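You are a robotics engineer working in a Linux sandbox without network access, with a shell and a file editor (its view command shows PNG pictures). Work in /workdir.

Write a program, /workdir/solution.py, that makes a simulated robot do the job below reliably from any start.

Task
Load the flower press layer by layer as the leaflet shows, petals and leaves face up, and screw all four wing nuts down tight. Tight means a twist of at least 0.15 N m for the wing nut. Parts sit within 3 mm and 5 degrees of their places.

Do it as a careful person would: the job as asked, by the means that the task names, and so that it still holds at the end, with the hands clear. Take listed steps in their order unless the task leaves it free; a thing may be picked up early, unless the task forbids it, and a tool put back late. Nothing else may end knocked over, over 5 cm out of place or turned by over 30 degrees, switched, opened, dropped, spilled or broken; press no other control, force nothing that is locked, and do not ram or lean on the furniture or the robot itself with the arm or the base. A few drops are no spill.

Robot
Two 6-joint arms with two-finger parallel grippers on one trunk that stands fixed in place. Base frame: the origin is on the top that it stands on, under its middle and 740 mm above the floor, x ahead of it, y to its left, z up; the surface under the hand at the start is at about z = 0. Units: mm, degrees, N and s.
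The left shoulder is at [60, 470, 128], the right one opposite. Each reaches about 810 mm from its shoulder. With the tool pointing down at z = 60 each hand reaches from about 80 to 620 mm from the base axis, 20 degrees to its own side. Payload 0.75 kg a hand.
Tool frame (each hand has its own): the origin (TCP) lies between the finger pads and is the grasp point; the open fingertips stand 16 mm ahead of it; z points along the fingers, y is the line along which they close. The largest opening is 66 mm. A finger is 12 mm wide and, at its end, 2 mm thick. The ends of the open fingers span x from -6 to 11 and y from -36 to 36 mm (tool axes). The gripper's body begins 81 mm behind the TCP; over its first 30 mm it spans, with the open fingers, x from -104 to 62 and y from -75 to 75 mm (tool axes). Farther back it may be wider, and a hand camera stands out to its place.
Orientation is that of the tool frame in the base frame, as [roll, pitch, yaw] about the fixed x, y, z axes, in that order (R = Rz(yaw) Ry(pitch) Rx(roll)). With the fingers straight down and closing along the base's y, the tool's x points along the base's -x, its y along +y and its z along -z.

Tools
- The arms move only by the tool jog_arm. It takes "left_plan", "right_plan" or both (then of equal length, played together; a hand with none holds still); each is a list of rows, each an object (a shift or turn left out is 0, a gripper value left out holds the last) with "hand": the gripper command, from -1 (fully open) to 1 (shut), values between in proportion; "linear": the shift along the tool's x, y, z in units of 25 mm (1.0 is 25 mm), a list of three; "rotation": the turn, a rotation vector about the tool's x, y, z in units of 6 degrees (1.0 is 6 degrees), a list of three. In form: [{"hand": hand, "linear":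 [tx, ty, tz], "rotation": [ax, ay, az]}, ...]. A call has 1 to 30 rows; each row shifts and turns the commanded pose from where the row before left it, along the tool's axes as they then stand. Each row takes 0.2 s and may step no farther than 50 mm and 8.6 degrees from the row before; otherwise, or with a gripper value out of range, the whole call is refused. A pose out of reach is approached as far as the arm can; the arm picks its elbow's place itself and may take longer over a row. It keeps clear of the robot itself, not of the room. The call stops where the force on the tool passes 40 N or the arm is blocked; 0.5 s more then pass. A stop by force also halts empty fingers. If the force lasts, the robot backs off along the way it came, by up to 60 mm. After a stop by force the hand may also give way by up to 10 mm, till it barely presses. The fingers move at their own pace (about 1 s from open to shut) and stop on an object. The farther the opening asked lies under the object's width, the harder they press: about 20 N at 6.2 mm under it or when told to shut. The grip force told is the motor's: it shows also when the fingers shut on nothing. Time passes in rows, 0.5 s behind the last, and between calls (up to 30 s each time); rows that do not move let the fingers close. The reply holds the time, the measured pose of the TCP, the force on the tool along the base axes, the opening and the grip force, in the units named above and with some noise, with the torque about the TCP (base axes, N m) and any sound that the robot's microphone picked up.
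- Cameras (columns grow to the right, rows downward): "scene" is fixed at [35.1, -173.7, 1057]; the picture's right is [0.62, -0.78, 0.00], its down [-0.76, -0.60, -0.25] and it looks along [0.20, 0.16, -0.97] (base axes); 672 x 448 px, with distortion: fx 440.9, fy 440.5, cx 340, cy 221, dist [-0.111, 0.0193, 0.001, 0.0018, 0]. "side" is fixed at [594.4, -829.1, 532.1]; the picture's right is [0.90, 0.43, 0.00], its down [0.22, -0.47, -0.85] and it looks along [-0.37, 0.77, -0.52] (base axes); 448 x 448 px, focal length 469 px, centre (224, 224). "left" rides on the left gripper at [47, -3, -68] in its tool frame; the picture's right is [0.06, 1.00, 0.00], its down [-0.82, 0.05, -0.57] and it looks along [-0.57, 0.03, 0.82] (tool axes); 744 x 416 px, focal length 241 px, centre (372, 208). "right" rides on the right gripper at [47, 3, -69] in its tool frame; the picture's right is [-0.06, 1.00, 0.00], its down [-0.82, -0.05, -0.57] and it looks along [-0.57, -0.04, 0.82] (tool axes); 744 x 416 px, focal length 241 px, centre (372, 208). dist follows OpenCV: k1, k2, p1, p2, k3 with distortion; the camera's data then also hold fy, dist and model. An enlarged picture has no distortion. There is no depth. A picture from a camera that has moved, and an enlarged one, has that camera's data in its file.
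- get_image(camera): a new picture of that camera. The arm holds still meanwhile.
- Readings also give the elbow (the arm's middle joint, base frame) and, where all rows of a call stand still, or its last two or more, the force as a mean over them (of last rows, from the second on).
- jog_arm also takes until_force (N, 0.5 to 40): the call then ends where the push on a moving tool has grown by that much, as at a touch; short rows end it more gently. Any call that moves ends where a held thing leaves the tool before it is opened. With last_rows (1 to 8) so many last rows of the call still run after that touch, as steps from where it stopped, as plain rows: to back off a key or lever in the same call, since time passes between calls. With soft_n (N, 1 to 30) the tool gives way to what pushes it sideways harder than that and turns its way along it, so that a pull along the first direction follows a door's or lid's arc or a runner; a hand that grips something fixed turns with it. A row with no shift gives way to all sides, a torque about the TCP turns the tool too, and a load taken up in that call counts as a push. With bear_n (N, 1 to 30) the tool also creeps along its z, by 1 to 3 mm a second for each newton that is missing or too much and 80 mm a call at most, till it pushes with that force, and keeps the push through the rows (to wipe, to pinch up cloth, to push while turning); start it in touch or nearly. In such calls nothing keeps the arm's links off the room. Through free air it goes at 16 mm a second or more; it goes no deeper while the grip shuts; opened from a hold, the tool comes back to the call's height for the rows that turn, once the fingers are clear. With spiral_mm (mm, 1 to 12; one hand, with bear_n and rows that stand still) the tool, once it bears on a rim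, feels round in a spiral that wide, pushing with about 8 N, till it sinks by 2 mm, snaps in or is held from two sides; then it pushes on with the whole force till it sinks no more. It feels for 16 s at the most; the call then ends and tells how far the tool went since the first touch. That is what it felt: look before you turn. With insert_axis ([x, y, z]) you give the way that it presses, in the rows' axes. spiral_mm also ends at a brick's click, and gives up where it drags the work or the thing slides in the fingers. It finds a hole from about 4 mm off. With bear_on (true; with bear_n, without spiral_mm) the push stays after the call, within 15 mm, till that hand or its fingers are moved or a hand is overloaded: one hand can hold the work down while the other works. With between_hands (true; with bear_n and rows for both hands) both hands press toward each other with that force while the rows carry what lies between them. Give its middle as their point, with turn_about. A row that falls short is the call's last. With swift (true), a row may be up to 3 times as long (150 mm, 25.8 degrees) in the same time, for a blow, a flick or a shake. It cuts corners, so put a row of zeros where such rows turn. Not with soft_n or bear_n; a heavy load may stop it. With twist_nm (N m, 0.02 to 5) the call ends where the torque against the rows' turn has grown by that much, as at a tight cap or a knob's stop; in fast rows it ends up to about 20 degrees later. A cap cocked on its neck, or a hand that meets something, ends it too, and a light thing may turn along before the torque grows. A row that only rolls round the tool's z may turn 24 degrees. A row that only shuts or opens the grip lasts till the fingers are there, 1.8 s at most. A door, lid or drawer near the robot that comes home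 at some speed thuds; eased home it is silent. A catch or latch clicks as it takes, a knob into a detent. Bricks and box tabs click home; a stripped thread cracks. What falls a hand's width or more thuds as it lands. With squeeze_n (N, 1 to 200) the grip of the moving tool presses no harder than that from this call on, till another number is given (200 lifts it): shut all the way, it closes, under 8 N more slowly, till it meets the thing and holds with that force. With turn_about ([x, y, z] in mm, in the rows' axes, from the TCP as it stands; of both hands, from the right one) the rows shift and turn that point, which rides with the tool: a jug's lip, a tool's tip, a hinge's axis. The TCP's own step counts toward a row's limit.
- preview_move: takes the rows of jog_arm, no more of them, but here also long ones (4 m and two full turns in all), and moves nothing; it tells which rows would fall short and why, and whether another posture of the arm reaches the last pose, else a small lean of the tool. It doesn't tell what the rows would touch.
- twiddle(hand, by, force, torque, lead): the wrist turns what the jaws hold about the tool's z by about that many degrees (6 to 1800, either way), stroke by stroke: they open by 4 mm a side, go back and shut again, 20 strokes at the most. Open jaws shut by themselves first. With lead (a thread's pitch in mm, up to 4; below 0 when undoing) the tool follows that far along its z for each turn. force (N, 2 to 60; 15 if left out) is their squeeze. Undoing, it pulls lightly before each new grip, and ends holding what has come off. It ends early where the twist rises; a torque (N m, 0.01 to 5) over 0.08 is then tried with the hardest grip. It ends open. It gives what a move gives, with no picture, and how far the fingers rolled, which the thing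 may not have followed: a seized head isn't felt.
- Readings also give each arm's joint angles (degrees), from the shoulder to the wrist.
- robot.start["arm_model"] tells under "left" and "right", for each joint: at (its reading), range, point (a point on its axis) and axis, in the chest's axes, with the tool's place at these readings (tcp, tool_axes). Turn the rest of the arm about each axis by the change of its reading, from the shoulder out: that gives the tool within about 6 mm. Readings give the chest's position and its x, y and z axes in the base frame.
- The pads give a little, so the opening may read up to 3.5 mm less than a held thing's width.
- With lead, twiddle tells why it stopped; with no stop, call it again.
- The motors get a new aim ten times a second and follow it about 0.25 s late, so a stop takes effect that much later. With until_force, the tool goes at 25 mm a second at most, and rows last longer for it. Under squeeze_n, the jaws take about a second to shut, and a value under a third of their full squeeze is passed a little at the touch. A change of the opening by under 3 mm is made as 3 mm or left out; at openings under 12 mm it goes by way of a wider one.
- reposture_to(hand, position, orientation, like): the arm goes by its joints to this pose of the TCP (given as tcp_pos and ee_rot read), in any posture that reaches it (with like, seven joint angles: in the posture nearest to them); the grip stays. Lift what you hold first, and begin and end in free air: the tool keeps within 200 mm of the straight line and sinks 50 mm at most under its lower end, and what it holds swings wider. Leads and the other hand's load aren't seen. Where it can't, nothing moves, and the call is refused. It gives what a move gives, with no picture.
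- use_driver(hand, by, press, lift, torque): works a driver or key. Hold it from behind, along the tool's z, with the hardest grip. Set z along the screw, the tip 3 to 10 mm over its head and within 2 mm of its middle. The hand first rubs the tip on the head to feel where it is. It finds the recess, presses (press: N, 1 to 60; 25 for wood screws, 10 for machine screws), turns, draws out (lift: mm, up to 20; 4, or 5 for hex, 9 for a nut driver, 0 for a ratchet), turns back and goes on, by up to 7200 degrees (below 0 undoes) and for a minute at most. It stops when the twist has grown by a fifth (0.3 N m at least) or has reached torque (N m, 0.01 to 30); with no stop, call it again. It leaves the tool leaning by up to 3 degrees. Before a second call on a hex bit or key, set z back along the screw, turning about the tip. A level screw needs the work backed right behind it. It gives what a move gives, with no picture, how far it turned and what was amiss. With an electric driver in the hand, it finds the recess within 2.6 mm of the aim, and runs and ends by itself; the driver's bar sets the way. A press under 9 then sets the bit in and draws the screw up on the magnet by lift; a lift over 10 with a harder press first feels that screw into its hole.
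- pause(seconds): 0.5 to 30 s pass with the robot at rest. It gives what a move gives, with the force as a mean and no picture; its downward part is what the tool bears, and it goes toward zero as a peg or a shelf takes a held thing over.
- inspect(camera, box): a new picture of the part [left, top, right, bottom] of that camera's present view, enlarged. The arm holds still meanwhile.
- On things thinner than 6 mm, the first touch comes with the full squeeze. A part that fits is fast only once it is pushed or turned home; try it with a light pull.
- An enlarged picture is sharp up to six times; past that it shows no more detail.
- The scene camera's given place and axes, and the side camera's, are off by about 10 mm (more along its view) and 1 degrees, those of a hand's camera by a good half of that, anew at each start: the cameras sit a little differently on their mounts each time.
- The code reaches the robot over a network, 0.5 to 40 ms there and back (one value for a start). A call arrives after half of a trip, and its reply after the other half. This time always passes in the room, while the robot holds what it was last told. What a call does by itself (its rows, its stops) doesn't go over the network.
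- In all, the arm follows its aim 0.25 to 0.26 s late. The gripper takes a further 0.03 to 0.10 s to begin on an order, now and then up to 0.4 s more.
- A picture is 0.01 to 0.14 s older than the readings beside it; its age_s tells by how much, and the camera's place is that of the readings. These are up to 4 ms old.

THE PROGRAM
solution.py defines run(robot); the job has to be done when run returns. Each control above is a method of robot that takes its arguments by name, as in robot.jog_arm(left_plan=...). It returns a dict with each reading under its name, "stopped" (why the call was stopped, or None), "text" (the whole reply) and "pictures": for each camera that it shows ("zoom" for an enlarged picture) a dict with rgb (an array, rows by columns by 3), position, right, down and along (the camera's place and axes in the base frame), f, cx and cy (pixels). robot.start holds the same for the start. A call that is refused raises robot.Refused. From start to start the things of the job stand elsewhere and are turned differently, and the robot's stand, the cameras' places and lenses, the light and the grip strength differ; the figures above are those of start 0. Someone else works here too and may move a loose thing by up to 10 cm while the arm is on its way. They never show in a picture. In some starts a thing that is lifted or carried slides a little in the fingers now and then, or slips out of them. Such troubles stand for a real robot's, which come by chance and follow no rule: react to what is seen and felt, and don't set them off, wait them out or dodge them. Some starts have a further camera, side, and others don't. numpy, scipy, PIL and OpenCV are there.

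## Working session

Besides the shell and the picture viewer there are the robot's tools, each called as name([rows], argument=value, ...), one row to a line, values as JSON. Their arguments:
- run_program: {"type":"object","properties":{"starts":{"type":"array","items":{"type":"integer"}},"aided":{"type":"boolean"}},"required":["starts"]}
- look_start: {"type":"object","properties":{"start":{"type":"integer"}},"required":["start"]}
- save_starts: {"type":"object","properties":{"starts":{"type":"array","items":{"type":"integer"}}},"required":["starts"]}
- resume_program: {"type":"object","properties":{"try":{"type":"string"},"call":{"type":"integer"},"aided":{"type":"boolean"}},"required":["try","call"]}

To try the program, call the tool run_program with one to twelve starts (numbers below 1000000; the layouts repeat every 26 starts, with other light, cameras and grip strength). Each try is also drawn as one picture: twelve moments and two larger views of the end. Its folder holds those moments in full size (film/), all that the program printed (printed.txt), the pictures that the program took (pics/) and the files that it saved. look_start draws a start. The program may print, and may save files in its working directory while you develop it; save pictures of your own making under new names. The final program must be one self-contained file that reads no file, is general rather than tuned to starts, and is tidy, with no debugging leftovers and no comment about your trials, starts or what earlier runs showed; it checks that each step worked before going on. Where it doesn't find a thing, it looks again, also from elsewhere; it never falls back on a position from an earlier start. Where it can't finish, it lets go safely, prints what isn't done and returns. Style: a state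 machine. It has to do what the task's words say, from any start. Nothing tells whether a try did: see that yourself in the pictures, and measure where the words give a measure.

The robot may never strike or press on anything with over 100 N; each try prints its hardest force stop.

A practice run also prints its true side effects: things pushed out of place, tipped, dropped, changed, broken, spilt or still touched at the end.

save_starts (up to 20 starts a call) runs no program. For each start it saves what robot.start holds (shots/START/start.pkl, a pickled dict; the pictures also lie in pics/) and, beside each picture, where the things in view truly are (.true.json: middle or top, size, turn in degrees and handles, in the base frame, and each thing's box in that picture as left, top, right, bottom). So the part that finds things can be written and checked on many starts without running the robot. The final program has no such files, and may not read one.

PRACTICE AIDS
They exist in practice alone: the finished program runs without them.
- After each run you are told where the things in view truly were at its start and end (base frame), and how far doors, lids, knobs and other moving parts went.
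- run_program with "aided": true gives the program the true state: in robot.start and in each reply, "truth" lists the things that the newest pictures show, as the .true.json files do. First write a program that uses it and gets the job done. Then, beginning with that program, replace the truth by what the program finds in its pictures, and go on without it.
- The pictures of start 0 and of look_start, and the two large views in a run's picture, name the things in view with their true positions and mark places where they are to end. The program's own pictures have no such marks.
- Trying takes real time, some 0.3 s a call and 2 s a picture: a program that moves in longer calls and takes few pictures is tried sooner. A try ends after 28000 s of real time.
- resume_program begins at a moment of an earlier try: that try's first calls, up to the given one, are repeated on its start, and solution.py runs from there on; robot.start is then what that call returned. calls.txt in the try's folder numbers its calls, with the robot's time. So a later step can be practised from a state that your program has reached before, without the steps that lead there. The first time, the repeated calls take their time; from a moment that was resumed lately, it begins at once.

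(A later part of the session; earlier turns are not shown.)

```bash
cd /workdir; cat src/f_find.py src/g_plan.py; cat dev/hook.py
```

```text
# ---------------------------------------------------------------------------
# Finding things in a picture
# ---------------------------------------------------------------------------
def outline_points(outline, pitch):
    """Points along a convex outline about the origin, with their outward normals."""
    outline = outline[np.argsort(np.arctan2(outline[:, 1], outline[:, 0]))]
    points, normals = [], []
    for first, last in zip(outline, np.roll(outline, -1, axis=0)):
        length = np.linalg.norm(last - first)
        count = max(1, round(length / pitch))
        points += [first + (last - first) * (k + 0.5) / count for k in range(count)]
        normals += [np.arctan2(first[0] - last[0], last[1] - first[1]) / DEG] * count
    return np.array(points), np.array(normals)


def hunt(shot, outline, z, blur, warm, count):
    """The likeliest level poses of an outline at a height, anywhere in a picture.
    With warm, only edges count that are warmer in colour on their inside."""
    cell, size, border, step = 2.5, 320, 36, 5
    corner = shot.point(np.flip(shot.clear.shape) / 2, z)[:2] - size * cell / 2
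    colours, seen = shot.top_view(corner, (size, size), cell, z)
    seen = cv2.erode(seen.astype(np.float32), np.ones((3, 3)))
    slopes = np.gradient(cv2.GaussianBlur(colours, (0, 0), 0.6), axis=(0, 1))
    if warm:
        slopes = [slope[..., 1:2] - slope[..., :1] for slope in slopes]
    width = 2 * round(blur / cell) + 1
    edges = []
    for c, s in circle(1, 360 // step).astype(np.float32):
        across, along = c * slopes[0] + s * slopes[1], c * slopes[1] - s * slopes[0]
        strength = np.maximum(across[..., 0], 0) if warm else np.linalg.norm(across, axis=2)
        strength = np.maximum(strength - 1.5 * np.linalg.norm(along, axis=2), 0) * seen
        strength = cv2.dilate(strength / (strength + 0.04), np.ones((width, width)))
        edges.append(cv2.blur(strength, (width, width)) * seen)
    points, normals = outline_points(outline, 9)
    inner = size - 2 * border
    yaws = np.arange(0, 180, step)
    scores = np.zeros((len(yaws), inner, inner), np.float32)
    for score, yaw in zip(scores, yaws):
        cells = np.rint(points @ turn(2, yaw)[:2, :2].T / cell).astype(int) + border
        for (i, j), normal in zip(cells, normals):
            score += edges[round((normal + yaw) / step) % len(edges)][i:i + inner, j:j + inner]
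    best, poses = scores.max(0) / len(points), []
    while len(poses) < count and best.max() > 0.25:
        i, j = np.unravel_index(best.argmax(), best.shape)
        poses.append(level(*(corner + (np.array([i, j]) + border) * cell), 0, yaws[scores[:, i, j].argmax()]))
        cv2.circle(best, (int(j), int(i)), round(40 / cell), 0, -1)
    return poses


def best_fit(fits, enough=0.9):
    """The best of some fits, which are made only till one is good enough."""
    best = None
    for fit in fits:
        if best is None or fit.score > best.score:
            best = fit
        if best.score > enough:
            break
    return best


def fit_wood(shot, shape, guess, telling, rough):
    """Fits the press or the board, whose telling solids have to show. With rough,
    the camera may be off by several degrees."""
    def attempt(x, z):
        doubt = (20, 10, 4, 8) if rough else (8, 2, 0.7, 5)
        fit = Fit(shot, shape, guess @ shift(x, 0, z), 10, 5, doubt, warm=True)
        fit = Fit(shot, shape, fit.pose, 4, 2, doubt)
        fit.score = fit.score and min(fit.score, fit.share(telling) + 0.1)
        return fit

    return best_fit((attempt(x, z) for z in (0, -14, 14)[:1 + 2 * rough] for x in (0, -8, 8)), 0.85)


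def specks(shot, things):
    """The kinds and places of small things on the mat: collars are of brass, wing nuts of steel."""
    covered = off_mat(shot) & shot.clear
    for thing in things:
        covered &= 1 - shot.silhouette(thing.shape, thing.pose, shot.focal / 100)
    covered = cv2.morphologyEx(cv2.morphologyEx(covered, cv2.MORPH_OPEN, disc(1)), cv2.MORPH_CLOSE, disc(3))
    count, labels, boxes, middles = cv2.connectedComponentsWithStats(covered)
    yellowness = (shot.colours - colour_of_mat(shot)) @ [0, 1, -1]
    for label in range(1, count):
        left, top, width, height, area = boxes[label]
        point = shot.point(middles[label], 6)
        scale = carry(inverse(shot.camera), point)[2] / shot.focal
        whole = shot.clear[max(0, top - 8):top + height + 8, max(0, left - 8):left + width + 8].all()
        if whole and 70 < area * scale ** 2 < 900 and max(width, height) * scale < 50:
            yellow = np.percentile(yellowness[labels == label], 95)
            if not 0.12 < yellow < 0.35:
                yield NUT if yellow < 0.2 else COLLAR, point


def fit_small_part(shot, kind, point):
    """Fits a collar or wing nut at a point, however it lies. A lying collar has so
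    plain an outline that it fits a standing one too, so it counts for less."""
    def attempt(guess):
        turns = kind is NUT or tilt_of(guess) > 0
        doubt = (4, 1.5, 7 if tilt_of(guess) else 0.5, 12 if turns else 0.1)
        fit = Fit(shot, kind.shape, shift(*point[:2]) @ guess, 5, 15 * turns, doubt)
        fit.score -= 0.2 * (kind is COLLAR and turns)
        return fit

    rests = [(8, 0), (9, DROOP)] if kind is NUT else [(4.5, 0)]
    guesses = [turn(2, yaw) for yaw in range(0, 180, 30 if kind is NUT else 180)]
    guesses += [turn(2, heading) @ lying(kind, -middle, droop) for middle, droop in rests for heading in range(0, 360, 30)]
    return best_fit(map(attempt, guesses), 0.85)


def colour_of_mat(shot):
    return np.median(shot.colours[(off_mat(shot) == 0) & (shot.clear > 0)], axis=0)


def tints(shot, view, points, mat):
    """How much redder, lighter and bluer than the mat some points of a thing are."""
    points = carry(view, points)
    colours = shot.sample(shot.pixels(points)[None])[0][shot.shows(points)] - mat
    return colours - colours[:, [1]] * [1, 0, 1]


def kind_of_sheet(fit, mat):
    """Tells the blotters apart by the tint of their petals or leaves, and the plain sheets by their own."""
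    border = tints(fit.shot, fit.view, at_height(outline_points(SHEET * 0.88, 5)[0], 3), mat)
    middle = tints(fit.shot, fit.view, lattice(3, (3, -50, 50, -12, 12), (3, -50, 50, -12, 12)), mat)
    if min(len(border), len(middle)) < 20:
        return None
    paper = np.median(border, axis=0)
    flora = middle[np.linalg.norm((middle - paper)[:, ::2], axis=1) > 0.12]
    if len(flora) > len(middle) / 4:
        tint, play = np.median(flora, axis=0), 0.45
        known = {PINK: (1.85, 0.6), GREEN: (-0.18, -0.62), WHITE: (0.72, 0.17)}
    else:
        tint, play = paper, 0.15
        known = {CARD: (0.46, -0.31), PAD: (0.24, 0.05)} if paper[1] < -0.05 else {CARD: (0.46, -0.31)}
    kind = min(known, key=lambda kind: apart(known[kind], tint[::2]))
    return kind if apart(known[kind], tint[::2]) < play else None


# ---------------------------------------------------------------------------
# Choosing among ways to do a thing, and where the press should stand
# ---------------------------------------------------------------------------
PLANK_EDGE, SHEET_EDGE = (at_height(np.vstack([outline, outline_points(outline, 12)[0]]), 0) for outline in (PLANK, SHEET))


def easiest(options, effort, limit=80, allowed=lambda choice: True):
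    """Of options (bias, choice), the allowed choice with the least bias plus effort."""
    least, best = limit, None
    for bias, choice in sorted(options, key=lambda option: option[0]):
        if bias >= least:
            break
        cost = bias + effort(choice)
        if cost < least and allowed(choice):
            least, best = cost, choice
    if best is None:
        raise Trouble("there is no room for the hand")
    return best


def awkwardness(pose, with_left, margin=0):
    """By how many mm the press stands too far for exact work, or too near the mast."""
    studs = carry(pose, at_height(STUDS, 0))
    cost = (max(0, max(apart(stud, SHOULDERS["right"]) for stud in studs) - 515 + margin)
            + 3 * max(0, 170 + margin - min(apart(stud, MAST) for stud in studs)))
    if with_left:
        cost += min(strain_of_laying(pose @ turn(2, flip), margin) for flip in (0, 180))
    return cost


def strain_of_laying(seat, margin):
    """How far the left wrist would be too far out, too twisted or too near the mast in laying a sheet."""
    reach = carry(seat, [75, 0, 0]) - SHOULDERS["left"]
    return (max(0, np.hypot(*reach[:2]) - 520 + margin)
            + 2 * max(0, abs(wrap(yaw_of(seat) - bearing(reach))) - 142 + margin)
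            + 3 * max(0, 70 + margin - apart(carry(seat, [170, 0, 0]), MAST)))


class Pull:
    """One stud is pulled straight to a point, and the press trails it."""

    TRAIL = 126.0

    def __init__(self, pose, number, station):
        self.number = number
        self.start, self.end = (carry(place, [*STUDS[number], 0]) for place in (pose, station))
        way, length = self.end - self.start, apart(self.start, self.end)
        first = wrap(bearing(self.start - pose[:3, 3]) - bearing(way))
        self.path = []
        for share in np.linspace(0, 1, 2 + int(length / 15))[1:]:
            angle = 2 * np.arctan(np.tan(first * DEG / 2) * np.exp(-share * length / self.TRAIL)) / DEG
            self.path.append(level(*(self.start + way * share), yaw_of(pose) + angle - first) @ shift(*-STUDS[number]))
        self.length, self.arm, self.grip = length, None, None

    def choose_grip(self, arms, height):
        """Returns the effort of the best grip. The stud only holds if the fingers close along the pull."""
        grips = [(arm, pinch(height, bearing(self.end - self.start) + side, lean, 4), abs(lean) / 10)
                 for arm in arms for side in (90, -90) for lean in (0, 20, -20)]
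        efforts = [bias + max(arm.effort(shift(*point) @ grip, floor=STUD_TOP + 1) for point in (self.start, self.end))
                   for arm, grip, bias in grips]
        self.arm, self.grip, _ = grips[np.argmin(efforts)]
        return min(efforts)


def plan_drag(press, arms, parts, stuck, with_left):
    """The best pulls that take the press to a better place, and the parts in their
    way or close to that place. Parts that are stuck cannot be taken away."""
    room, plans, options = arms[0].room, {}, []

    def clearance(pose):
        return room.at(room.space, carry(pose, PLANK_EDGE)).min()

    def badness(pose):
        return awkwardness(pose, with_left, 10) + sum(max(0, 60 - distance(part, [pose])) for part in stuck)

    margin, present = min(16, clearance(press.pose) - 1), badness(press.pose)
    for x, y, swing in itertools.product(range(180, 361, 15), range(-200, 21, 15), range(-90, 91, 15)):
        station = level(x, y, 0, yaw_of(press.pose) + swing)
        cost = badness(station)
        if cost < present - 5 and clearance(station) > margin:
            cost += max(0, 45 - room.at(room.space, carry(station, at_height(STUDS, 0))).min())
            options += [(cost + apart(station, press.pose) / 30 + abs(swing) / 15, (station, k)) for k in range(4)]

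    def effort(option):
        station, number = option
        pulls = [Pull(press.pose, number, station)]
        while len(pulls) < 3:
            pull = max((Pull(pulls[-1].path[-1], k, station) for k in range(4)), key=lambda pull: pull.length)
            if pull.length < 10:
                break
            pulls.append(pull)
        path = [pose for pull in pulls for pose in pull.path]
        if (pulls[0].length < 10 or min(map(clearance, path)) < margin
                or any(distance(part, path) < min(8, distance(part, [press.pose])) for part in stuck)):
            return np.inf
        plans[id(option)] = pulls, [part for part in parts if part not in stuck
                                    and (distance(part, path) < 18 or distance(part, path[-1:]) < 40)]
        return (sum(2 + pull.choose_grip(arms, press.top + 15) / 3 for pull in pulls)
                + 3 * len(plans[id(option)][1]) + max(0, awkwardness(path[-1], with_left) - awkwardness(station, with_left)))

    return plans[id(easiest(options, effort, 300))]


def distance(part, path):
    """How near a part is to the press on a path."""
    edge = PLANK_EDGE if part.kind is BOARD else SHEET_EDGE if part.kind in SHEETS else part.shape.corners
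    points = carry(part.pose, edge)
    return min(np.maximum(abs(carry(inverse(pose), points)[:, :2]) - PLANK[1], 0).sum(1).min() for pose in path)


# ======== development hooks ========
STOP_AT=None
def _named(): return {id(v):k for k,v in globals().items() if isinstance(v,(Shape,Kind)) or (isinstance(v,type) and v.__module__==Shape.__module__)}
def dump(obj,path):
    N=_named()
    class P(pickle.Pickler):
        def persistent_id(s,o):
            if isinstance(o,Proxy): return 'ROBOT'
            if isinstance(o,State): return 'State.'+o.name
            return N.get(id(o))
    import gzip
    with gzip.open(path,'wb',1) as f: P(f,4).dump(obj)
def load(path,robot=None):
    import gzip
    class U(pickle.Unpickler):
        def persistent_load(s,k): return robot if k=='ROBOT' else State[k[6:]] if k.startswith('State.') else globals()[k]
    return U(gzip.open(path,'rb')).load()
def LOG(*a):
    with open('trace.txt','a') as o: print(f'[{JOB.robot.n} {JOB.robot.t:.0f}s]',*a,file=o)
def _shape_name(sh):
    for k in (CARD,PINK,GREEN,WHITE,PAD,BOARD,COLLAR,NUT):
        if k.shape is sh: return k.name.replace(' ','_')
    return 'press' if len(sh.solids)>3 else 'stud' if len(sh.solids)==1 else 'fingers'
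JOB=None
def install(job):
    global JOB; JOB=job
    os.makedirs('ov',exist_ok=True); os.makedirs('st',exist_ok=True); os.makedirs('sh',exist_ok=True)
    best={}
    def flush():
        for (n,name),(f,who) in best.items():
            cv2.imwrite(f'ov/{n:04d}_{name}.jpg',overlay(f,f'{n} {who} {name}'))
            with open('trace.txt','a') as o: print(f'    [{n}] {who} {name} s={f.score:.2f} n={f.count} {P6(f.pose)}',getattr(f,'looks',''),file=o)
        best.clear()
    init=Fit.__init__
    def fit_init(s,shot,shape,guess,*a,**k):
        init(s,shot,shape,guess,*a,**k); key=(shot.n,_shape_name(shape))
        fr=sys._getframe(1)
        while fr.f_code.co_name in('<genexpr>','best_fit','attempt','fit_wood','spot','spot_nut'): fr=fr.f_back
        if key not in best or s.score>=best[key][0].score: best[key]=(s,fr.f_code.co_name)
    Fit.__init__=fit_init
    shoot=Arm.shoot
    def arm_shoot(a,*x,**k):
        flush(); s=shoot(a,*x,**k); s.n=job.robot.n
        with open(f'sh/{s.n:04d}.pkl','wb') as f: pickle.dump(dict(n=s.n,side=a.side,joints=s.joints,camera=s.camera,focal=s.focal,middle=s.middle,gap=a.gap,tool=a.tool,state=job.state.name,box=k.get('box'),truth=job.robot.truth,png=cv2.imencode('.jpg',s.rgb,[1,97,cv2.IMWRITE_JPEG_SAMPLING_FACTOR,cv2.IMWRITE_JPEG_SAMPLING_FACTOR_444])[1]),f)
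        return s
    Arm.shoot=arm_shoot
    creep=Arm.creep
    def arm_creep(a,tool,*x):
        n=job.robot.n; r=creep(a,tool,*x); flush(); LOG('   creep',job.robot.n-n,'calls, miss',a.tool[:3,3]-tool[:3,3]); return r
    Arm.creep=arm_creep
    def wrapstate(st):
        f=getattr(Job,st.name.lower())
        def g(self):
            flush()
            if st is not State.CHOOSE:
                LOG('==',st.name,self.arm.side,'L%d C%d N%d'%(len(self.press.layers),len(self.press.collars),len(self.press.nuts)),P6(self.press.pose) if self.press.pose is not None else '')
                dump(self,f'st/{self.robot.n:04d}_{st.name}.pkl')
                if STOP_AT and STOP_AT(self): print('stop at',st.name,self.robot.n,self.robot.t); return State.DONE
            try: return f(self)
            except Trouble as e: flush(); LOG('!! TROUBLE',e); print(f'[{self.robot.n}]',end=' '); raise
            finally:
                flush()
                if st is State.SURVEY: LOG('parts',*[f'{p.kind.name}{P6(p.pose)}' for p in self.parts if (p.kind in SHEETS)==(self.arm is self.left)])
                if st is State.CALIBRATE: LOG('misfits',np.round(self.calibration.misfits),self.arm.body.errors)
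        setattr(Job,st.name.lower(),g)
    for st in State:
        if st is not State.DONE: wrapstate(st)
RESUME=None; FIX=None
def run(robot):
    if RESUME:
        n=int(os.path.basename(RESUME)[:4]); robot=Proxy(robot,n); job=load(RESUME,robot); job.mind(); job.troubles=Counter(); job.choices=Counter(); FIX and FIX(job)
    else: robot=Proxy(robot); job=Job(robot)
    install(job); job.run(); print('calls',robot.n,'time',robot.t)
def OLD(job,trouble=0):
    job.stud_checked,job.lost_at=True,None; job.press.loose=job.loose
    for a in (job.left,job.right): a.width=58 if a.load and a.load.kind in SHEETS else 12
    job.troubles[job.press.progress]=trouble
def OLD(job,trouble=0):
    job.attempts=[job.origin] if job.arm.load else []
    job.troubles[job.press.progress]=trouble
```

```bash
cd /workdir; cat t.sh; cat runs/051_start11/printed.txt | head -30; ./t.sh 051_start11 0 200 200 | head -90; cat dev/l0.py dev/t2.py | head -120
```

```text
#!/bin/bash
# t.sh run from to
awk -v a=$2 -v n=$3 '{if (match($0,/\[[0-9]+/)) {x=substr($0,RSTART+1,RLENGTH-1)+0; if (x>=a && x<=n) print}}' /workdir/runs/$1/trace.txt | cut -c1-${4:-140}
[31] CALIBRATE: the views of the base do not agree
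[97] CALIBRATE: the views of the base do not agree
[363] LAY_LAYER: the card hangs aslant in the fingers
[522] SIGHT_PRESS: the card does not lie in its place
[586] SIGHT_PRESS: the press is not where it was
[765] SET_COLLAR: the collar hangs aslant in the fingers
[906] START_NUT: the wing nut is not where it was
[1316] START_NUT: stopped in row 3 (right hand): the held thing left the tool; the commanded pose is now the measured one
stop at RECOVER 1316 2262.6
calls 1316 time 2262.6
[2 0s] == PREPARE right L0 C0 N0 
    [5] prepare fingers s=0.99 n=155 (288.5 -513.8 262.3 y-179.8 t179.4) 
    [9] prepare fingers s=0.47 n=179 (336.2 468.7 253.3 y179.4 t179.8) 
[10 13s] == FIND_PRESS right L0 C0 N0 
    [13] find_press press s=0.89 n=588 (290.2 -30.8 -5.9 y25.2 t4.9) 
    [13] find_press top_board s=0.86 n=445 (290.6 -32.0 5.3 y25.3 t4.9) 
[13 17s] == CALIBRATE right L0 C0 N0 (335.7 -56.9 0.0 y23.5 t0.0)
    [15] calibrate press s=0.94 n=545 (334.4 -55.6 3.4 y23.9 t0.1) 
    [17] calibrate press s=0.80 n=561 (332.1 -47.8 -4.7 y25.7 t1.8) 
    [19] calibrate press s=0.85 n=565 (328.6 -46.0 -4.8 y26.4 t1.6) 
    [21] calibrate press s=0.90 n=603 (331.7 -36.0 0.6 y24.3 t0.2) 
    [23] calibrate press s=0.90 n=427 (330.1 -33.4 1.2 y24.2 t0.3) 
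    [25] calibrate press s=0.94 n=397 (330.5 -33.4 0.6 y24.3 t0.3) 
    [28] calibrate press s=0.97 n=319 (329.1 -33.4 -1.3 y24.1 t0.3) 
    [31] calibrate press s=0.46 n=358 (334.0 -32.0 -0.2 y24.2 t0.3) 
[31 68s] !! TROUBLE the views of the base do not agree
[31 68s] misfits [ 1. 69. 59.  6.  6.  9.  3.  8.] [-0.   -0.06  0.15 -3.59 -1.8  -0.07  0.    0.04 -0.06  0.06 -0.18 -0.   -5.64  0.13  5.3  -0.01 -0.   -0.    0.   -0.   -0.43]
[31 68s] == RECOVER right L0 C0 N0 (335.7 -56.9 0.0 y23.5 t0.0)
[32 69s] == FIND_PRESS right L0 C0 N0 (335.7 -56.9 0.0 y23.5 t0.0)
    [35] find_press press s=0.91 n=541 (329.6 -34.7 0.8 y24.2 t0.1) 
    [35] find_press top_board s=0.80 n=437 (329.3 -34.8 10.7 y24.3 t0.4) 
[35 72s] == CALIBRATE right L0 C0 N0 (329.5 -34.7 0.0 y24.2 t0.0)
    [37] calibrate press s=0.82 n=562 (329.6 -34.4 0.1 y24.1 t0.2) 
    [39] calibrate press s=0.96 n=422 (330.4 -34.2 0.5 y24.2 t0.4) 
[39 83s] misfits [ 2. 69. 59.  6.  6.  7.  5.  9.  3.  2.  5.] [-0.    0.03  0.02 -3.6  -1.74 -0.1   0.    0.05 -0.05 -0.01 -0.17 -0.   -5.71  0.2   5.35 -0.01 -0.   -0.    0.   -0.   -0.39]
[39 83s] == SURVEY right L0 C0 N0 (330.0 -34.5 0.0 y24.2 t0.0)
    [42] find_board top_board s=0.96 n=304 (372.5 -212.7 -0.2 y63.6 t0.1) 
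    [43] fit_small_part wing_nut s=0.78 n=143 (218.0 -251.4 6.7 y7.5 t86.7) 
    [44] fit_small_part collar s=0.87 n=163 (267.0 -215.9 -0.4 y-0.0 t0.1) 
    [45] fit_small_part wing_nut s=0.77 n=127 (274.9 -410.1 7.1 y103.7 t90.7) 
    [46] fit_small_part wing_nut s=0.83 n=154 (357.3 -379.7 6.7 y-158.5 t91.0) 
    [47] fit_small_part collar s=0.22 n=47 (464.3 -83.5 9.2 y70.5 t92.9) 
    [54] fit_small_part collar s=0.71 n=148 (470.5 -381.9 -0.8 y-0.0 t0.1) 
    [61] fit_small_part collar s=0.94 n=193 (101.2 -255.3 -0.2 y0.0 t0.1) 
    [64] fit_small_part wing_nut s=0.72 n=109 (151.3 -166.8 7.2 y20.4 t90.5) 
[64 116s] parts top board(372.6 -212.7 -0.2 y63.6 t0.0) wing nut(218.0 -251.4 6.7 y7.5 t86.7) collar(267.0 -215.9 -0.4 y-0.0 t0.1) wing nut(274.9 -410.1 7.1 y103.7 t90.7) wing nut(357.3 -379.7 6.7 y-1
[64 116s] == MOVE_PRESS right L0 C0 N0 (330.0 -34.5 0.0 y24.2 t0.0)
    [66] sight press s=0.86 n=491 (329.6 -34.0 -0.2 y24.4 t0.2) 
    [72] sight press s=0.89 n=482 (329.6 -33.8 0.0 y24.3 t0.1) 
    [73] sight press s=0.87 n=482 (329.6 -33.8 0.0 y24.3 t0.2) 
[86 151s] == FIND_PRESS right L0 C0 N0 (238.4 -51.7 0.0 y-18.7 t0.0)
    [90] find_press press s=0.82 n=578 (245.7 -48.3 0.5 y-27.1 t0.1) 
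    [90] find_press top_board s=0.63 n=415 (247.8 -44.4 -0.3 y-27.0 t0.2) 
[91 164s] == CALIBRATE left L0 C0 N0 (245.7 -48.2 0.0 y-27.1 t0.0)
    [93] calibrate press s=0.18 n=425 (241.2 -16.7 -4.3 y-24.9 t4.8) 
    [95] calibrate press s=0.14 n=454 (235.7 -20.4 -5.3 y-25.8 t3.8) 
    [97] calibrate press s=0.20 n=559 (272.5 -24.7 -16.2 y-23.1 t1.2) 
[97 177s] !! TROUBLE the views of the base do not agree
[97 177s] misfits [ 2. 69. 59.  6.  6.  7.  5. 10.  2.  2.  5.  1.] [0. 0. 0. 0. 0. 0. 0. 0. 0. 0. 0. 0. 0. 0. 0. 0. 0. 0. 0. 0. 0.]
[97 177s] == RECOVER left L0 C0 N0 (245.7 -48.2 0.0 y-27.1 t0.0)
[98 178s] == FIND_PRESS left L0 C0 N0 (245.7 -48.2 0.0 y-27.1 t0.0)
    [101] find_press press s=0.22 n=602 (345.1 -158.9 -14.9 y-115.1 t5.1) 
    [102] find_press press s=0.95 n=452 (221.1 -5.6 -3.7 y-25.3 t3.5) 
    [102] find_press top_board s=0.51 n=458 (221.4 -5.5 7.3 y-25.3 t4.8) 
[102 180s] == CALIBRATE left L0 C0 N0 (242.9 -32.8 0.0 y-25.4 t0.0)
    [104] calibrate press s=0.85 n=583 (243.3 -31.8 1.2 y-25.2 t0.6) 
    [106] calibrate press s=0.90 n=474 (253.5 -30.2 -0.5 y-24.4 t0.9) 
    [108] calibrate press s=0.94 n=279 (248.2 -39.3 -0.9 y-25.5 t0.1) 
    [111] calibrate press s=0.90 n=527 (250.3 -39.3 0.3 y-25.1 t0.4) 
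    [113] calibrate press s=0.96 n=407 (249.9 -39.2 -0.3 y-25.1 t0.3) 
    [116] calibrate press s=0.83 n=568 (250.4 -39.2 -0.1 y-25.0 t0.1) 
    [118] calibrate press s=0.95 n=433 (248.8 -38.7 -0.3 y-25.2 t0.1) 
[118 224s] misfits [ 2. 69. 59.  6.  6.  7.  5. 10.  2.  2.  5.  1.  4.  3.  4.  2.  3.  3.  2.  2.] [ 0.   -0.09 -0.18 -1.65 -3.61 -0.12  0.    0.06 -0.02 -0.07 -0.07  0.    2.2  -0.91 10.11  0.   -0
[119 230s] == SURVEY right L0 C0 N0 (249.2 -38.2 0.0 y-25.3 t0.0)
    [121] find_board top_board s=0.95 n=303 (372.5 -213.1 -0.3 y63.6 t0.1) 
    [122] fit_small_part wing_nut s=0.87 n=142 (218.0 -251.5 6.9 y6.8 t88.2) 
    [123] fit_small_part collar s=0.86 n=164 (266.7 -216.2 -0.3 y0.0 t0.1) 
    [124] fit_small_part wing_nut s=0.85 n=124 (274.7 -410.8 6.9 y104.0 t90.7) 
    [125] fit_small_part wing_nut s=0.88 n=147 (356.9 -380.4 6.8 y-159.4 t90.7) 
    [126] fit_small_part collar s=0.86 n=110 (471.0 -84.2 -0.2 y-0.0 t0.1) 
    [129] fit_small_part wing_nut s=0.35 n=103 (319.3 -99.6 10.5 y104.2 t118.6) 
    [130] fit_small_part wing_nut s=0.35 n=138 (356.2 -42.0 10.7 y-52.7 t120.7) 
    [135] fit_small_part collar s=0.76 n=150 (470.3 -381.5 -0.7 y0.0 t0.0) 
    [144] fit_small_part collar s=0.88 n=161 (101.2 -255.3 -0.2 y0.0 t0.1) 
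    [145] fit_small_part wing_nut s=0.72 n=110 (151.7 -166.6 6.9 y20.0 t88.6) 
[145 257s] parts top board(372.6 -213.1 -0.5 y63.6 t0.0) wing nut(218.0 -251.5 6.9 y6.8 t88.2) collar(266.7 -216.2 -0.3 y0.0 t0.1) wing nut(274.7 -410.8 6.9 y104.0 t90.7) wing nut(356.9 -380.4 6.8 y-1
[146 263s] == SURVEY left L0 C0 N0 (249.2 -38.2 0.0 y-25.3 t0.0)
    [148] find_sheets card s=0.93 n=230 (266.1 120.5 17.1 y-1.4 t0.2) 
    [150] find_sheets card s=0.96 n=174 (440.3 120.2 19.0 y1.3 t0.0) 
    [152] find_sheets card s=0.51 n=156 (596.1 -45.4 8.6 y78.7 t4.1) 
    [154] find_sheets card s=0.99 n=260 (443.4 299.7 19.8 y0.2 t1.2) 
    [156] find_sheets card s=0.39 n=207 (402.7 389.1 8.2 y13.2 t6.7) 
    [158] find_sheets card s=0.98 n=285 (267.0 390.3 18.4 y-1.2 t0.5) 
    [160] find_sheets card s=0.42 n=282 (227.6 290.1 6.8 y92.3 t8.6) 
[160 292s] parts card(266.1 120.5 17.1 y-1.4 t0.2) white blotter(440.3 120.2 19.0 y1.3 t0.0) pink blotter(441.0 209.8 17.8 y-1.2 t0.4) green blotter(442.5 389.3 17.9 y1.6 t0.4) pad(443.4 299.7 19.8 y0
[160 292s] == SIGHT_PRESS left L0 C0 N0 (249.2 -38.2 0.0 y-25.3 t0.0)
    [163] sight_press card s=0.36 n=427 (251.1 -35.0 22.8 y-25.4 t0.4) 
    [164] sight press s=0.94 n=496 (249.3 -37.9 -0.3 y-25.3 t0.0) 
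[164 304s] == LAY_LAYER left L0 C0 N0 (249.3 -37.8 -0.3 y-25.3 t0.0)
    [167] pick card s=0.93 n=463 (266.7 119.8 16.3 y-1.4 t0.3) 
def load_shot(path):
    d=pickle.load(open(path,'rb'))
    rgb=cv2.imdecode(d['png'],1)
    s=Shot(dict(rgb=rgb,f=d['focal'],cx=d['middle'][0]+.5,cy=d['middle'][1]+.5),d['joints'],d['camera'])
    s.cover(fingers(d['gap'],True),d['tool'],1); s.n=d['n']; s.d=d
    return s
def shots_of(run,state,side=None):
    for f in sorted(glob.glob(f'/workdir/runs/{run}/sh/*.pkl')):
        d=pickle.load(open(f,'rb'))
        if d['state']==state and side in (None,d['side']): yield f
ims=[]
for run,n in (('051_start6',183),('051_start6',181),('051_start0',0),('051_start10',0)):
    if not n: n=[load_shot(f).n for f in shots_of(run,'SURVEY','left')][2]
    s=load_shot(f'/workdir/runs/{run}/sh/{n:04d}.pkl')
    im=np.ascontiguousarray(s.rgb[...,::-1]).copy(); cv2.putText(im,run+' '+str(n),(5,30),0,1,(0,0,255),2); ims.append(im)
cv2.imwrite('v/a.jpg',np.vstack([np.hstack(ims[i:i+2]) for i in range(0,len(ims),2)]))
# tints of all sheets in all left surveys
import collections
R=collections.defaultdict(list)
for run in sorted(glob.glob('/workdir/runs/051_*'))+sorted(glob.glob('/workdir/runs/048_*')):
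    name=os.path.basename(run); fs=list(shots_of(name,'SURVEY','left'))[:7]
    start=None
    for f in fs:
        s=load_shot(f); mat=colour_of_mat(s)
        if start is None:
            start=[t for t in s.d['truth'] if t['name'] in('press card','blotter','press pad')] if s.d['truth'] else []
            lay=int(name.split('start')[1])%26
            T=json.load(open(glob.glob(f'/workdir/shots/{lay}/pics/*scene.true.json')[0])) if 'json' in globals() else __import__('json').load(open(glob.glob(f'/workdir/shots/{lay}/pics/*scene.true.json')[0]))
            T=T if isinstance(T,list) else T['things']
            start=[t for t in T if t['name'] in('press card','blotter','press pad')]
            names=['card','pink','card','green','card','white','card','pad']
        for t,nm in zip(start,names):
            g=level(*t['centre'][:2],16,t['yaw'])
            if s.shows(carry(inverse(s.camera)@g,CARD.shape.corners)).mean()<0.7: continue
            fit=Fit(s,CARD.shape,g,14,4,(4,2,0.7,4))
            if fit.score<0.75: continue
            border = tints(s, fit.view, at_height(outline_points(SHEET * 0.88, 5)[0], 3), mat)
            middle = tints(s, fit.view, lattice(3, (3, -50, 50, -12, 12), (3, -50, 50, -12, 12)), mat)
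            if min(len(border),len(middle))<20: continue
            b=np.median(border,axis=0); odd=np.linalg.norm(middle[:, ::2] - b[::2], axis=1) > 0.12
            m=np.median(middle[odd],axis=0) if odd.mean()>0.1 else np.zeros(3)
            R[nm].append((name,s.n,b,odd.mean(),m,mat))
pickle.dump(dict(R),open('/tmp/tints.pkl','wb'))
for nm,v in R.items():
    print(nm)
    for name in sorted({x[0] for x in v}):
        w=[x for x in v if x[0]==name]
        if name.startswith('051'): print('  ',name,len(w),'border',np.mean([x[2] for x in w],0),'odd %.2f'%np.min([x[3] for x in w]),'flora',np.mean([x[4] for x in w],0),'mat',np.mean([x[5] for x in w],0)-np.mean([x[5][1] for x in w])*np.array([1,0,1]))
```

```bash
cd /workdir; for r in runs/04[0-9]_* runs/051_*; do grep -H -E "left the tool|not in the fingers|aslant" $r/printed.txt 2>/dev/null | cut -c6-150; done; cat dev/h.py | head -80
```

```text
042_start8/printed.txt:[667] START_NUT: stopped in row 22 (right hand): the held thing left the tool; the commanded pose is now the measured one
042_start8/printed.txt:[743] START_NUT: the wing nut is not in the fingers as it should be
046_start2/printed.txt:[424] LAY_LAYER: stopped in row 24 (left hand): the held thing left the tool; the commanded pose is now the measured one
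046_start3/printed.txt:[1046] FETCH_PART: the wing nut is not in the fingers as it should be
046_start3/printed.txt:[1089] FETCH_PART: the wing nut is not in the fingers as it should be
046_start3/printed.txt:[1134] FETCH_PART: the wing nut is not in the fingers as it should be
046_start4/printed.txt:[528] LAY_LAYER: the card hangs aslant in the fingers
046_start7/printed.txt:[1090] FETCH_PART: the wing nut is not in the fingers as it should be
048_start12/printed.txt:[688] SET_COLLAR: stopped in row 13 (right hand): the held thing left the tool; the commanded pose is now the measured on
048_start2/printed.txt:[312] LAY_LAYER: stopped in row 7 (left hand): the held thing left the tool; the commanded pose is now the measured one
048_start2/printed.txt:[1073] FETCH_PART: stopped in row 4 (right hand): the held thing left the tool; the commanded pose is now the measured one
048_start25/printed.txt:[127] MOVE_PRESS: stopped in row 4 (right hand): the held thing left the tool; the commanded pose is now the measured one
048_start25/printed.txt:[234] MOVE_PRESS: stopped in row 3 (right hand): the held thing left the tool; the commanded pose is now the measured one
048_start25/printed.txt:[635] LAY_LAYER: stopped in row 21 (left hand): the held thing left the tool; the commanded pose is now the measured one
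048_start3/printed.txt:[278] LAY_LAYER: the pink blotter hangs aslant in the fingers
048_start9/printed.txt:[384] LAY_LAYER: the card hangs aslant in the fingers
048_start9/printed.txt:[434] LAY_LAYER: the card hangs aslant in the fingers
048_start9/printed.txt:[485] LAY_LAYER: the card hangs aslant in the fingers
049_start9/printed.txt:378 shift 27.187109005376854 (186.2 370.7 57.9 y7.7 t21.3) aslant 22.1 [ 24.5  -14.03 140.34  11.52  70.36  23.45]
049_start9/printed.txt:382 shift 2.8268323625929233 (186.2 371.2 78.6 y7.6 t23.4) aslant 24.2 [ 24.48 -16.82 138.1   11.17  75.31  24.38]
049_start9/printed.txt:386 shift 0.4399710624833736 (197.2 350.5 77.4 y10.5 t25.2) aslant 24.5 [ 28.6  -13.9  135.24  11.72  73.43  31.89]
049_start9/printed.txt:390 shift 0.20506595822920087 (210.3 325.3 80.6 y14.1 t27.3) aslant 24.5 [ 32.54 -11.48 131.57  12.47  71.77  39.38]
049_start9/printed.txt:394 shift 0.4162178765165782 (225.5 275.6 85.2 y20.2 t30.3) aslant 24.6 [ 39.85  -6.56 124.71  13.3   69.33  52.91]
049_start9/printed.txt:398 shift 0.44331531302256494 (223.1 153.5 89.9 y36.6 t32.0) aslant 24.7 [ 54.83   4.08 110.46  15.95  63.19  81.43]
049_start9/printed.txt:402 shift 0.4306536199894199 (132.7 -9.7 94.3 y56.3 t25.4) aslant 24.5 [ 75.02  18.18  91.    19.3   55.25 119.59]
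051_start1/printed.txt:[431] LAY_LAYER: stopped in row 7 (left hand): the held thing left the tool; the commanded pose is now the measured one
051_start1/printed.txt:[877] FETCH_PART: stopped in row 4 (right hand): the held thing left the tool; the commanded pose is now the measured one
051_start10/printed.txt:[289] LAY_LAYER: stopped in row 18 (left hand): the held thing left the tool; the commanded pose is now the measured one
051_start11/printed.txt:[363] LAY_LAYER: the card hangs aslant in the fingers
051_start11/printed.txt:[765] SET_COLLAR: the collar hangs aslant in the fingers
051_start11/printed.txt:[1316] START_NUT: stopped in row 3 (right hand): the held thing left the tool; the commanded pose is now the measured one
051_start12/printed.txt:[615] SET_COLLAR: stopped in row 4 (right hand): the held thing left the tool; the commanded pose is now the measured one
051_start12/printed.txt:[697] SET_COLLAR: stopped in row 4 (right hand): the held thing left the tool; the commanded pose is now the measured one
051_start12/printed.txt:[989] FETCH_PART: the wing nut is not in the fingers as it should be
051_start22/printed.txt:[310] LAY_LAYER: stopped in row 8 (left hand): the held thing left the tool; the commanded pose is now the measured one
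051_start22/printed.txt:[351] LAY_LAYER: stopped in row 5 (left hand): the held thing left the tool; the commanded pose is now the measured one
051_start22/printed.txt:[1310] FETCH_PART: stopped in row 7 (right hand): the held thing left the tool; the commanded pose is now the measured on
051_start3/printed.txt:[1027] FETCH_PART: stopped in row 4 (right hand): the held thing left the tool; the commanded pose is now the measured one
051_start9/printed.txt:[827] FETCH_PART: stopped in row 4 (right hand): the held thing left the tool; the commanded pose is now the measured one
import pickle,os,sys,time,glob
np.set_printoptions(precision=2,suppress=True,linewidth=200)
def D(t): return t*[1,1,1,1/DEG,1/DEG,1/DEG]
class Proxy:
    """counts calls, keeps newest truth"""
    def __init__(s,r,n=0): s.r=r; s.n=n; s.start=r.start; s.Refused=r.Refused; s.truth=r.start.get('truth'); s.t=r.start.get('t',0); s.last=None
    def __getattr__(s,k):
        f=getattr(s.r,k)
        def g(**a):
            s.n+=1; x=f(**a); s.t=x.get('t',s.t); s.last=x
            with open('log.txt','a') as o:
                sd='left' if ('left_plan' in a or a.get('hand')=='left' or a.get('camera')=='left') else 'right'
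                extra=[l for l in x['text'].split('\n') if not l.startswith(('t:','left_','right_','chest','left joints','right joints','stops so far'))]
                print(s.n,k,s.t,sd,len(a.get(sd+'_plan',[])),{u:v for u,v in a.items() if not u.endswith('plan') and u not in('box','like','orientation','position','camera')},*[x.get(sd+u,'') for u in('_tcp_pos','_joint angles','_wrist_force','_torque','_finger_gap','_grip_force')],*(extra if k not in('inspect','get_image') else []),file=o)
            if x.get('truth') is not None and x.get('pictures'): s.truth=x['truth']
            if x.get('stopped') and 'held thing' not in x['stopped']: print(f'   [{s.n}] {k} stopped:',x['stopped'][:150])
            if x.get('sound') or 'ound' in x['text'].replace('round','').replace('found',''): print(f'   [{s.n}] sound:',[l for l in x['text'].split('\n') if 'ound' in l])
            return x
        return g
def _named(): return {id(v):k for k,v in globals().items() if isinstance(v,Shape) or (isinstance(v,type) and v.__module__==Shape.__module__)}
def dump(obj,path):
    N=_named()
    class P(pickle.Pickler):
        def persistent_id(s,o):
            if isinstance(o,Proxy): return 'ROBOT'
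            return N.get(id(o))
    with open(path,'wb') as f: P(f,4).dump(obj)
def load(path,robot=None):
    class U(pickle.Unpickler):
        def persistent_load(s,k): return robot if k=='ROBOT' else globals()[k]
    return U(open(path,'rb')).load()
def overlay(fit,text=''):
    im=np.ascontiguousarray(fit.shot.rgb[...,::-1]).copy()
    if fit.count>=12:
        for p,o in zip(fit.shot.pixels(carry(fit.view,fit.edges.points)),fit.hits): cv2.circle(im,tuple(np.round(p*16).astype(int)),14,(0,255,0) if o else (0,0,255),-1,cv2.LINE_AA,4)
    cv2.putText(im,f'{text} s={fit.score:.2f} n={fit.count}',(3,410),0,.6,(255,0,255),2)
    return im
def P6(T): return '(%.1f %.1f %.1f y%.1f t%.1f)'%(*T[:3,3],yaw_of(T),tilt_of(T))
def keep(robot,fit,text):
    os.makedirs('ov',exist_ok=True); cv2.imwrite(f'ov/{robot.n:04d}_{text}.jpg',overlay(fit,text))
    print(f'  [{robot.n}] {text} s={fit.score:.2f} n={fit.count} {P6(fit.pose)}')
def true_of(robot,name,pose):
    c=[t for t in robot.truth or [] if name in t['name']]
    if not c: return None
    t=min(c,key=lambda t:np.hypot(*(np.array(t['centre'][:2])-pose[:2,3])))
    return {k:v for k,v in t.items() if k not in('box','size')}
```

```bash
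cd /workdir; show(){ echo "== $1 $2"; awk -v n=$2 '$1>=n-4 && $1<=n+0' runs/$1/log.txt | cut -c1-150 | grep -v inspect; ./t.sh $1 $2 $(($2+45)) 900 | grep -E "parts|TROUBLE" | cut -c1-420; }; show 046_start2 424; show 048_start2 312; show 048_start25 635; show 051_start1 431; show 051_start10 289; show 051_start22 310; show 051_start22 351; show 048_start12 688; show 051_start12 615; show 051_start12 697
```

```text
== 046_start2 424
420 jog_arm 694.0 left 1 {'squeeze_n': 5} [281.3, 507.2, 27.1] [-5.2, 4.2, 0.0, 130.3, -5.3, 66.7, -9.5] [2.5, -0.7, -1.1] [0.1, -0.08, -0.07] 59.8 3.
421 jog_arm 695.5 left 5 {} [277.8, 507.8, 42.5] [-5.4, 2.0, 0.0, 129.5, -5.2, 70.6, -10.0] [-0.8, -0.4, -5.3] [-0.03, -0.24, 0.01] 59.8 3.8
423 jog_arm 697.2 left 5 {} [278.1, 508.5, 100.0] [-5.4, -4.9, 0.0, 124.3, -5.1, 82.6, -11.0] [-0.6, 0.3, -5.5] [0.04, -0.2, -0.05] 59.8 2.9
424 jog_arm 703.4 left 28 {} [152.5, 6.0, 111.3] [72.1, 16.4, 0.0, 93.3, 18.9, 57.9, 118.6] [-1.9, 4.3, -0.8] [-0.18, -0.21, 0.07] 35.0 0.0 stopped in
[424 703s] !! TROUBLE stopped in row 24 (left hand): the held thing left the tool; the commanded pose is now the measured one
[449 749s] parts pad(436.0 399.8 16.3 y173.3 t0.0)
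[452 755s] !! TROUBLE no card is to be seen
== 048_start2 312
308 jog_arm 515.3 left 1 {'squeeze_n': 5} [456.4, 486.5, 27.9] [-1.2, 31.0, 0.0, 87.1, -2.3, 83.6, -4.9] [-6.3, 0.6, 0.1] [0.13, -0.21, -0.05] 59.5 6.
309 jog_arm 516.8 left 5 {} [453.1, 486.4, 35.5] [-1.2, 30.9, 0.0, 86.1, -2.3, 86.3, -5.1] [0.1, -1.1, -5.4] [0.05, -0.22, -0.03] 59.5 6.5
311 jog_arm 519.0 left 7 {} [456.6, 486.2, 136.4] [-1.2, 25.0, 0.0, 75.5, -2.2, 102.8, -5.7] [0.8, -0.3, -5.9] [0.05, -0.22, -0.02] 59.5 7.1
312 jog_arm 521.8 left 25 {} [461.8, 376.2, 132.2] [12.4, 23.3, 0.0, 77.4, 1.5, 95.4, 18.1] [1.3, -0.1, 0.6] [-0.09, 0.05, 0.01] 34.3 0.1 stopped in r
[312 522s] !! TROUBLE stopped in row 7 (left hand): the held thing left the tool; the commanded pose is now the measured one
[333 563s] parts green blotter(454.0 438.0 16.6 y2.0 t0.6) white blotter(414.6 221.0 16.9 y174.7 t0.3) card(270.8 508.9 16.4 y171.9 t0.1) card(260.3 419.4 16.9 y174.9 t0.2)
== 048_start25 635
631 jog_arm 1020.8 left 1 {'squeeze_n': 5} [263.0, 502.8, 30.0] [-4.0, 2.0, 0.0, 133.1, -5.7, 67.9, -3.4] [-1.9, -0.1, 0.6] [0.06, -0.18, -0.07] 59.7 
632 jog_arm 1022.4 left 5 {} [260.9, 502.6, 45.8] [-4.0, -0.1, 0.0, 131.9, -5.6, 72.0, -3.8] [0.5, 0.1, -5.7] [0.07, -0.17, -0.07] 59.7 5.9
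634 jog_arm 1023.8 left 4 {} [261.2, 502.8, 81.7] [-4.0, -4.7, 0.0, 128.8, -5.4, 79.7, -4.4] [0.1, -0.2, -5.5] [0.05, -0.16, -0.09] 59.7 5.7
635 jog_arm 1029.6 left 23 {} [371.4, 328.8, 90.2] [30.5, 5.1, 0.0, 111.7, -11.4, 67.6, -66.3] [-0.6, 1.8, -1.0] [-0.09, -0.01, 0.03] 31.5 0.3 stopped
[635 1030s] !! TROUBLE stopped in row 21 (left hand): the held thing left the tool; the commanded pose is now the measured one
== 051_start1 431
427 jog_arm 686.9 left 1 {} [434.4, 120.2, 31.7] [51.2, 30.2, 0.0, 88.5, -27.4, 51.7, -111.2] [-0.5, 0.5, -0.5] [-0.2, -0.14, -0.15] 65.5 0.1
428 jog_arm 688.0 left 1 {'squeeze_n': 5} [434.0, 120.1, 31.5] [51.2, 30.2, 0.0, 88.6, -27.4, 51.6, -111.3] [3.8, -5.0, 1.4] [0.16, 0.15, 0.16] 59.8 3
429 jog_arm 689.5 left 5 {} [431.9, 123.7, 34.6] [51.2, 29.9, 0.0, 88.1, -26.7, 53.8, -112.6] [0.7, -0.8, -6.3] [-0.19, -0.17, -0.1] 59.8 3.1
431 jog_arm 692.1 left 7 {} [433.5, 123.3, 142.3] [51.2, 23.4, 0.0, 77.2, -23.2, 69.9, -119.5] [-3.3, 2.8, -0.4] [-0.12, -0.11, -0.07] 44.2 0.1 stoppe
[431 692s] !! TROUBLE stopped in row 7 (left hand): the held thing left the tool; the commanded pose is now the measured one
[453 733s] parts white blotter(441.7 124.2 17.3 y3.3 t0.8) pad(439.0 300.4 15.6 y2.1 t0.2) card(255.5 382.5 17.8 y0.8 t0.2)
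== 051_start10 289
285 jog_arm 487.3 left 1 {'squeeze_n': 5} [424.5, 364.1, 29.8] [12.9, 28.8, 0.0, 91.2, 6.4, 83.1, 7.0] [5.5, -1.9, 1.2] [0.0, 0.18, -0.01] 59.6 4.8
286 jog_arm 488.8 left 5 {} [421.2, 364.7, 38.7] [12.9, 28.1, 0.0, 90.7, 6.3, 85.5, 7.0] [0.2, -1.0, -5.2] [-0.12, -0.22, 0.06] 59.6 4.4
287 get_image 488.8 left 0 {}      
288 jog_arm 490.9 left 7 {} [424.3, 364.9, 141.4] [12.9, 21.9, 0.0, 80.0, 6.2, 102.4, 8.3] [2.0, -1.0, -4.4] [-0.1, -0.17, 0.04] 59.6 4.7
289 jog_arm 495.6 left 21 {} [141.0, 9.4, 135.3] [73.1, 14.7, 0.0, 90.9, 18.5, 63.1, 123.2] [0.3, -0.4, -1.6] [-0.15, 0.03, 0.04] 40.3 0.0 stopped in 
[289 496s] !! TROUBLE stopped in row 18 (left hand): the held thing left the tool; the commanded pose is now the measured one
[310 537s] parts card(237.6 299.8 16.1 y174.8 t0.1) white blotter(389.9 100.2 17.6 y174.7 t0.2) pad(414.5 279.8 15.9 y173.0 t0.1) card(247.2 389.6 16.2 y171.8 t0.1)
[313 544s] !! TROUBLE no green blotter is to be seen
== 051_start22 310
306 jog_arm 504.8 left 8 {} [214.1, -109.3, 77.9] [81.7, 43.5, 0.0, 55.2, -22.1, 67.6, -120.0] [0.3, 0.8, 0.6] [-0.01, 0.1, 0.01] 59.3 6.4
307 get_image 504.8 left 0 {}      
308 jog_arm 506.6 left 6 {} [214.2, -108.4, 94.1] [81.8, 43.5, 0.0, 52.1, -21.8, 71.5, -121.5] [-0.2, 0.6, -4.6] [-0.25, -0.1, -0.11] 59.3 6.7
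310 jog_arm 509.1 left 9 {} [214.6, -111.1, 103.0] [79.8, 47.6, 0.0, 41.1, -14.4, 80.3, -127.2] [-2.9, 12.8, -3.8] [-0.21, -0.15, -0.04] 40.0 0.0 stop
[310 509s] !! TROUBLE stopped in row 8 (left hand): the held thing left the tool; the commanded pose is now the measured one
[333 553s] parts card(199.6 197.8 15.7 y175.8 t0.0) card(209.8 291.9 7.3 y172.1 t3.1) white blotter(356.8 2.5 16.3 y176.0 t0.3) pad(377.1 181.6 14.7 y174.5 t0.2) green blotter(383.0 270.2 15.8 y176.1 t0.1)
[351 590s] !! TROUBLE stopped in row 5 (left hand): the held thing left the tool; the commanded pose is now the measured one
== 051_start22 351
347 jog_arm 584.3 left 1 {} [391.5, 272.0, 28.5] [26.8, 28.3, 0.0, 91.7, 8.0, 80.6, 19.2] [-1.2, 0.7, 0.1] [-0.05, -0.26, 0.02] 65.8 0.0
348 jog_arm 585.5 left 1 {'squeeze_n': 5} [391.1, 271.8, 28.8] [26.8, 28.3, 0.0, 91.7, 8.1, 80.7, 19.2] [-0.7, -0.5, 1.0] [-0.06, -0.06, 0.03] 59.8 3.
349 jog_arm 587.0 left 5 {} [386.8, 273.8, 37.6] [26.8, 27.7, 0.0, 91.3, 8.1, 83.3, 19.6] [0.6, -0.5, -5.5] [-0.18, -0.23, 0.03] 59.8 3.4
350 get_image 587.0 left 0 {}      
351 jog_arm 589.6 left 5 {} [389.2, 273.7, 96.2] [26.7, 23.5, 0.0, 86.0, 7.9, 92.8, 21.0] [0.9, -0.5, 1.4] [0.13, 0.05, -0.01] 41.5 0.0 stopped in row
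[351 590s] !! TROUBLE stopped in row 5 (left hand): the held thing left the tool; the commanded pose is now the measured one
[373 632s] parts green blotter(380.3 273.2 16.2 y-2.7 t0.6) pad(374.5 181.4 15.5 y174.5 t0.2) card(199.9 198.1 16.0 y175.9 t0.1) white blotter(356.3 2.8 16.1 y176.0 t0.3) card(207.9 287.7 16.4 y173.1 t0.3)
== 048_start12 688
684 jog_arm 1136.6 right 1 {'squeeze_n': 12} [73.9, -132.6, 18.6] [89.6, 8.7, 0.0, 122.5, -4.6, 46.7, 89.8] [0.1, 2.9, -0.3] [-0.1, -0.04, 0.01] 17.0 
685 jog_arm 1138.1 right 5 {} [75.2, -136.5, 30.3] [89.4, 7.1, 0.0, 121.9, -4.5, 49.9, 89.2] [0.7, 0.1, -7.2] [0.24, -0.06, 0.04] 17.0 11.1
687 jog_arm 1139.5 right 4 {} [76.0, -135.1, 55.7] [89.4, 4.3, 0.0, 119.6, -4.3, 54.9, 89.2] [0.0, 0.5, -7.0] [0.26, -0.08, 0.04] 17.0 11.2
688 jog_arm 1143.1 right 17 {} [256.0, -79.5, 128.5] [65.7, 15.2, 0.0, 89.3, -5.3, 72.7, 5.0] [0.3, -1.6, -0.2] [0.04, -0.05, 0.02] 0.0 0.1 heard: thu
[688 1143s] !! TROUBLE stopped in row 13 (right hand): the held thing left the tool; the commanded pose is now the measured one
[719 1180s] parts collar(199.8 -85.4 0.3 y-0.0 t0.2) collar(200.9 -230.8 0.3 y-0.0 t0.1) wing nut(268.0 -272.4 7.0 y-110.5 t89.5) wing nut(309.0 -402.0 -0.2 y156.1 t0.1) wing nut(371.2 -412.3 0.3 y168.2 t0.1) collar(94.5 -347.9 -0.0 y-0.0 t0.1) wing nut(88.3 -1.1 7.5 y-42.1 t89.6)
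== 051_start12 615
611 jog_arm 987.8 right 1 {} [74.4, -131.3, 18.7] [89.7, 8.8, 0.0, 122.3, -4.9, 46.7, 90.6] [0.8, -0.6, -1.6] [0.21, 0.05, -0.04] 38.2 0.1
612 jog_arm 989.7 right 1 {'squeeze_n': 12} [74.0, -132.4, 18.5] [89.6, 8.8, 0.0, 122.3, -4.5, 46.9, 89.9] [-0.1, 0.8, -0.5] [-0.01, -0.02, 0.0] 17.0 
613 jog_arm 991.0 right 4 {} [74.5, -135.9, 28.6] [89.5, 7.5, 0.0, 121.7, -4.4, 49.9, 89.4] [-0.4, -0.1, -6.8] [0.19, -0.08, 0.05] 17.0 11.7
615 jog_arm 993.2 right 4 {} [76.3, -134.6, 56.6] [89.5, 4.4, 0.0, 119.4, -4.6, 55.2, 89.9] [0.8, 2.1, -0.3] [-0.12, 0.0, 0.01] 0.0 5.3 stopped in row
[615 993s] !! TROUBLE stopped in row 4 (right hand): the held thing left the tool; the commanded pose is now the measured one
[646 1030s] parts wing nut(89.0 -1.0 7.3 y-42.6 t90.4) collar(73.2 -145.6 0.7 y-0.0 t0.1) collar(96.5 -347.8 -0.3 y-0.0 t0.0) wing nut(119.3 -93.0 7.1 y41.6 t89.0) collar(200.9 -228.9 -0.5 y-0.0 t0.0) wing nut(267.6 -270.3 6.9 y-110.3 t90.3) wing nut(325.8 -160.7 6.9 y139.2 t87.4)
== 051_start12 697
693 jog_arm 1094.7 right 1 {} [207.7, -220.1, 18.5] [61.7, 1.2, 0.0, 133.0, -4.7, 43.3, 61.7] [1.4, 3.7, -1.8] [0.21, -0.11, 0.0] 38.4 0.1
694 jog_arm 1096.6 right 1 {'squeeze_n': 12} [206.5, -221.4, 18.3] [61.6, 1.2, 0.0, 133.0, -4.5, 43.7, 61.7] [1.6, 2.9, 0.2] [-0.15, 0.04, 0.01] 17.0 
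695 jog_arm 1098.1 right 5 {} [205.7, -224.9, 31.3] [61.5, -0.9, 0.0, 132.4, -4.4, 47.1, 61.7] [0.2, 0.8, -6.5] [0.2, -0.03, -0.06] 17.0 11.9
697 jog_arm 1100.5 right 4 {} [206.9, -224.6, 61.0] [61.6, -4.7, 0.0, 129.6, -4.4, 53.8, 61.6] [-1.2, -0.4, -0.6] [0.24, -0.04, 0.01] 0.0 16.0 stopped
[697 1100s] !! TROUBLE stopped in row 4 (right hand): the held thing left the tool; the commanded pose is now the measured one
[727 1137s] parts collar(96.0 -349.3 1.2 y0.0 t0.1) collar(199.2 -235.1 0.4 y0.0 t0.0) wing nut(268.3 -272.7 6.9 y-109.8 t96.6) wing nut(325.9 -160.1 7.2 y140.6 t89.5) wing nut(89.3 -1.3 7.1 y-43.1 t94.8) wing nut(119.5 -93.7 6.9 y42.1 t88.5)
```

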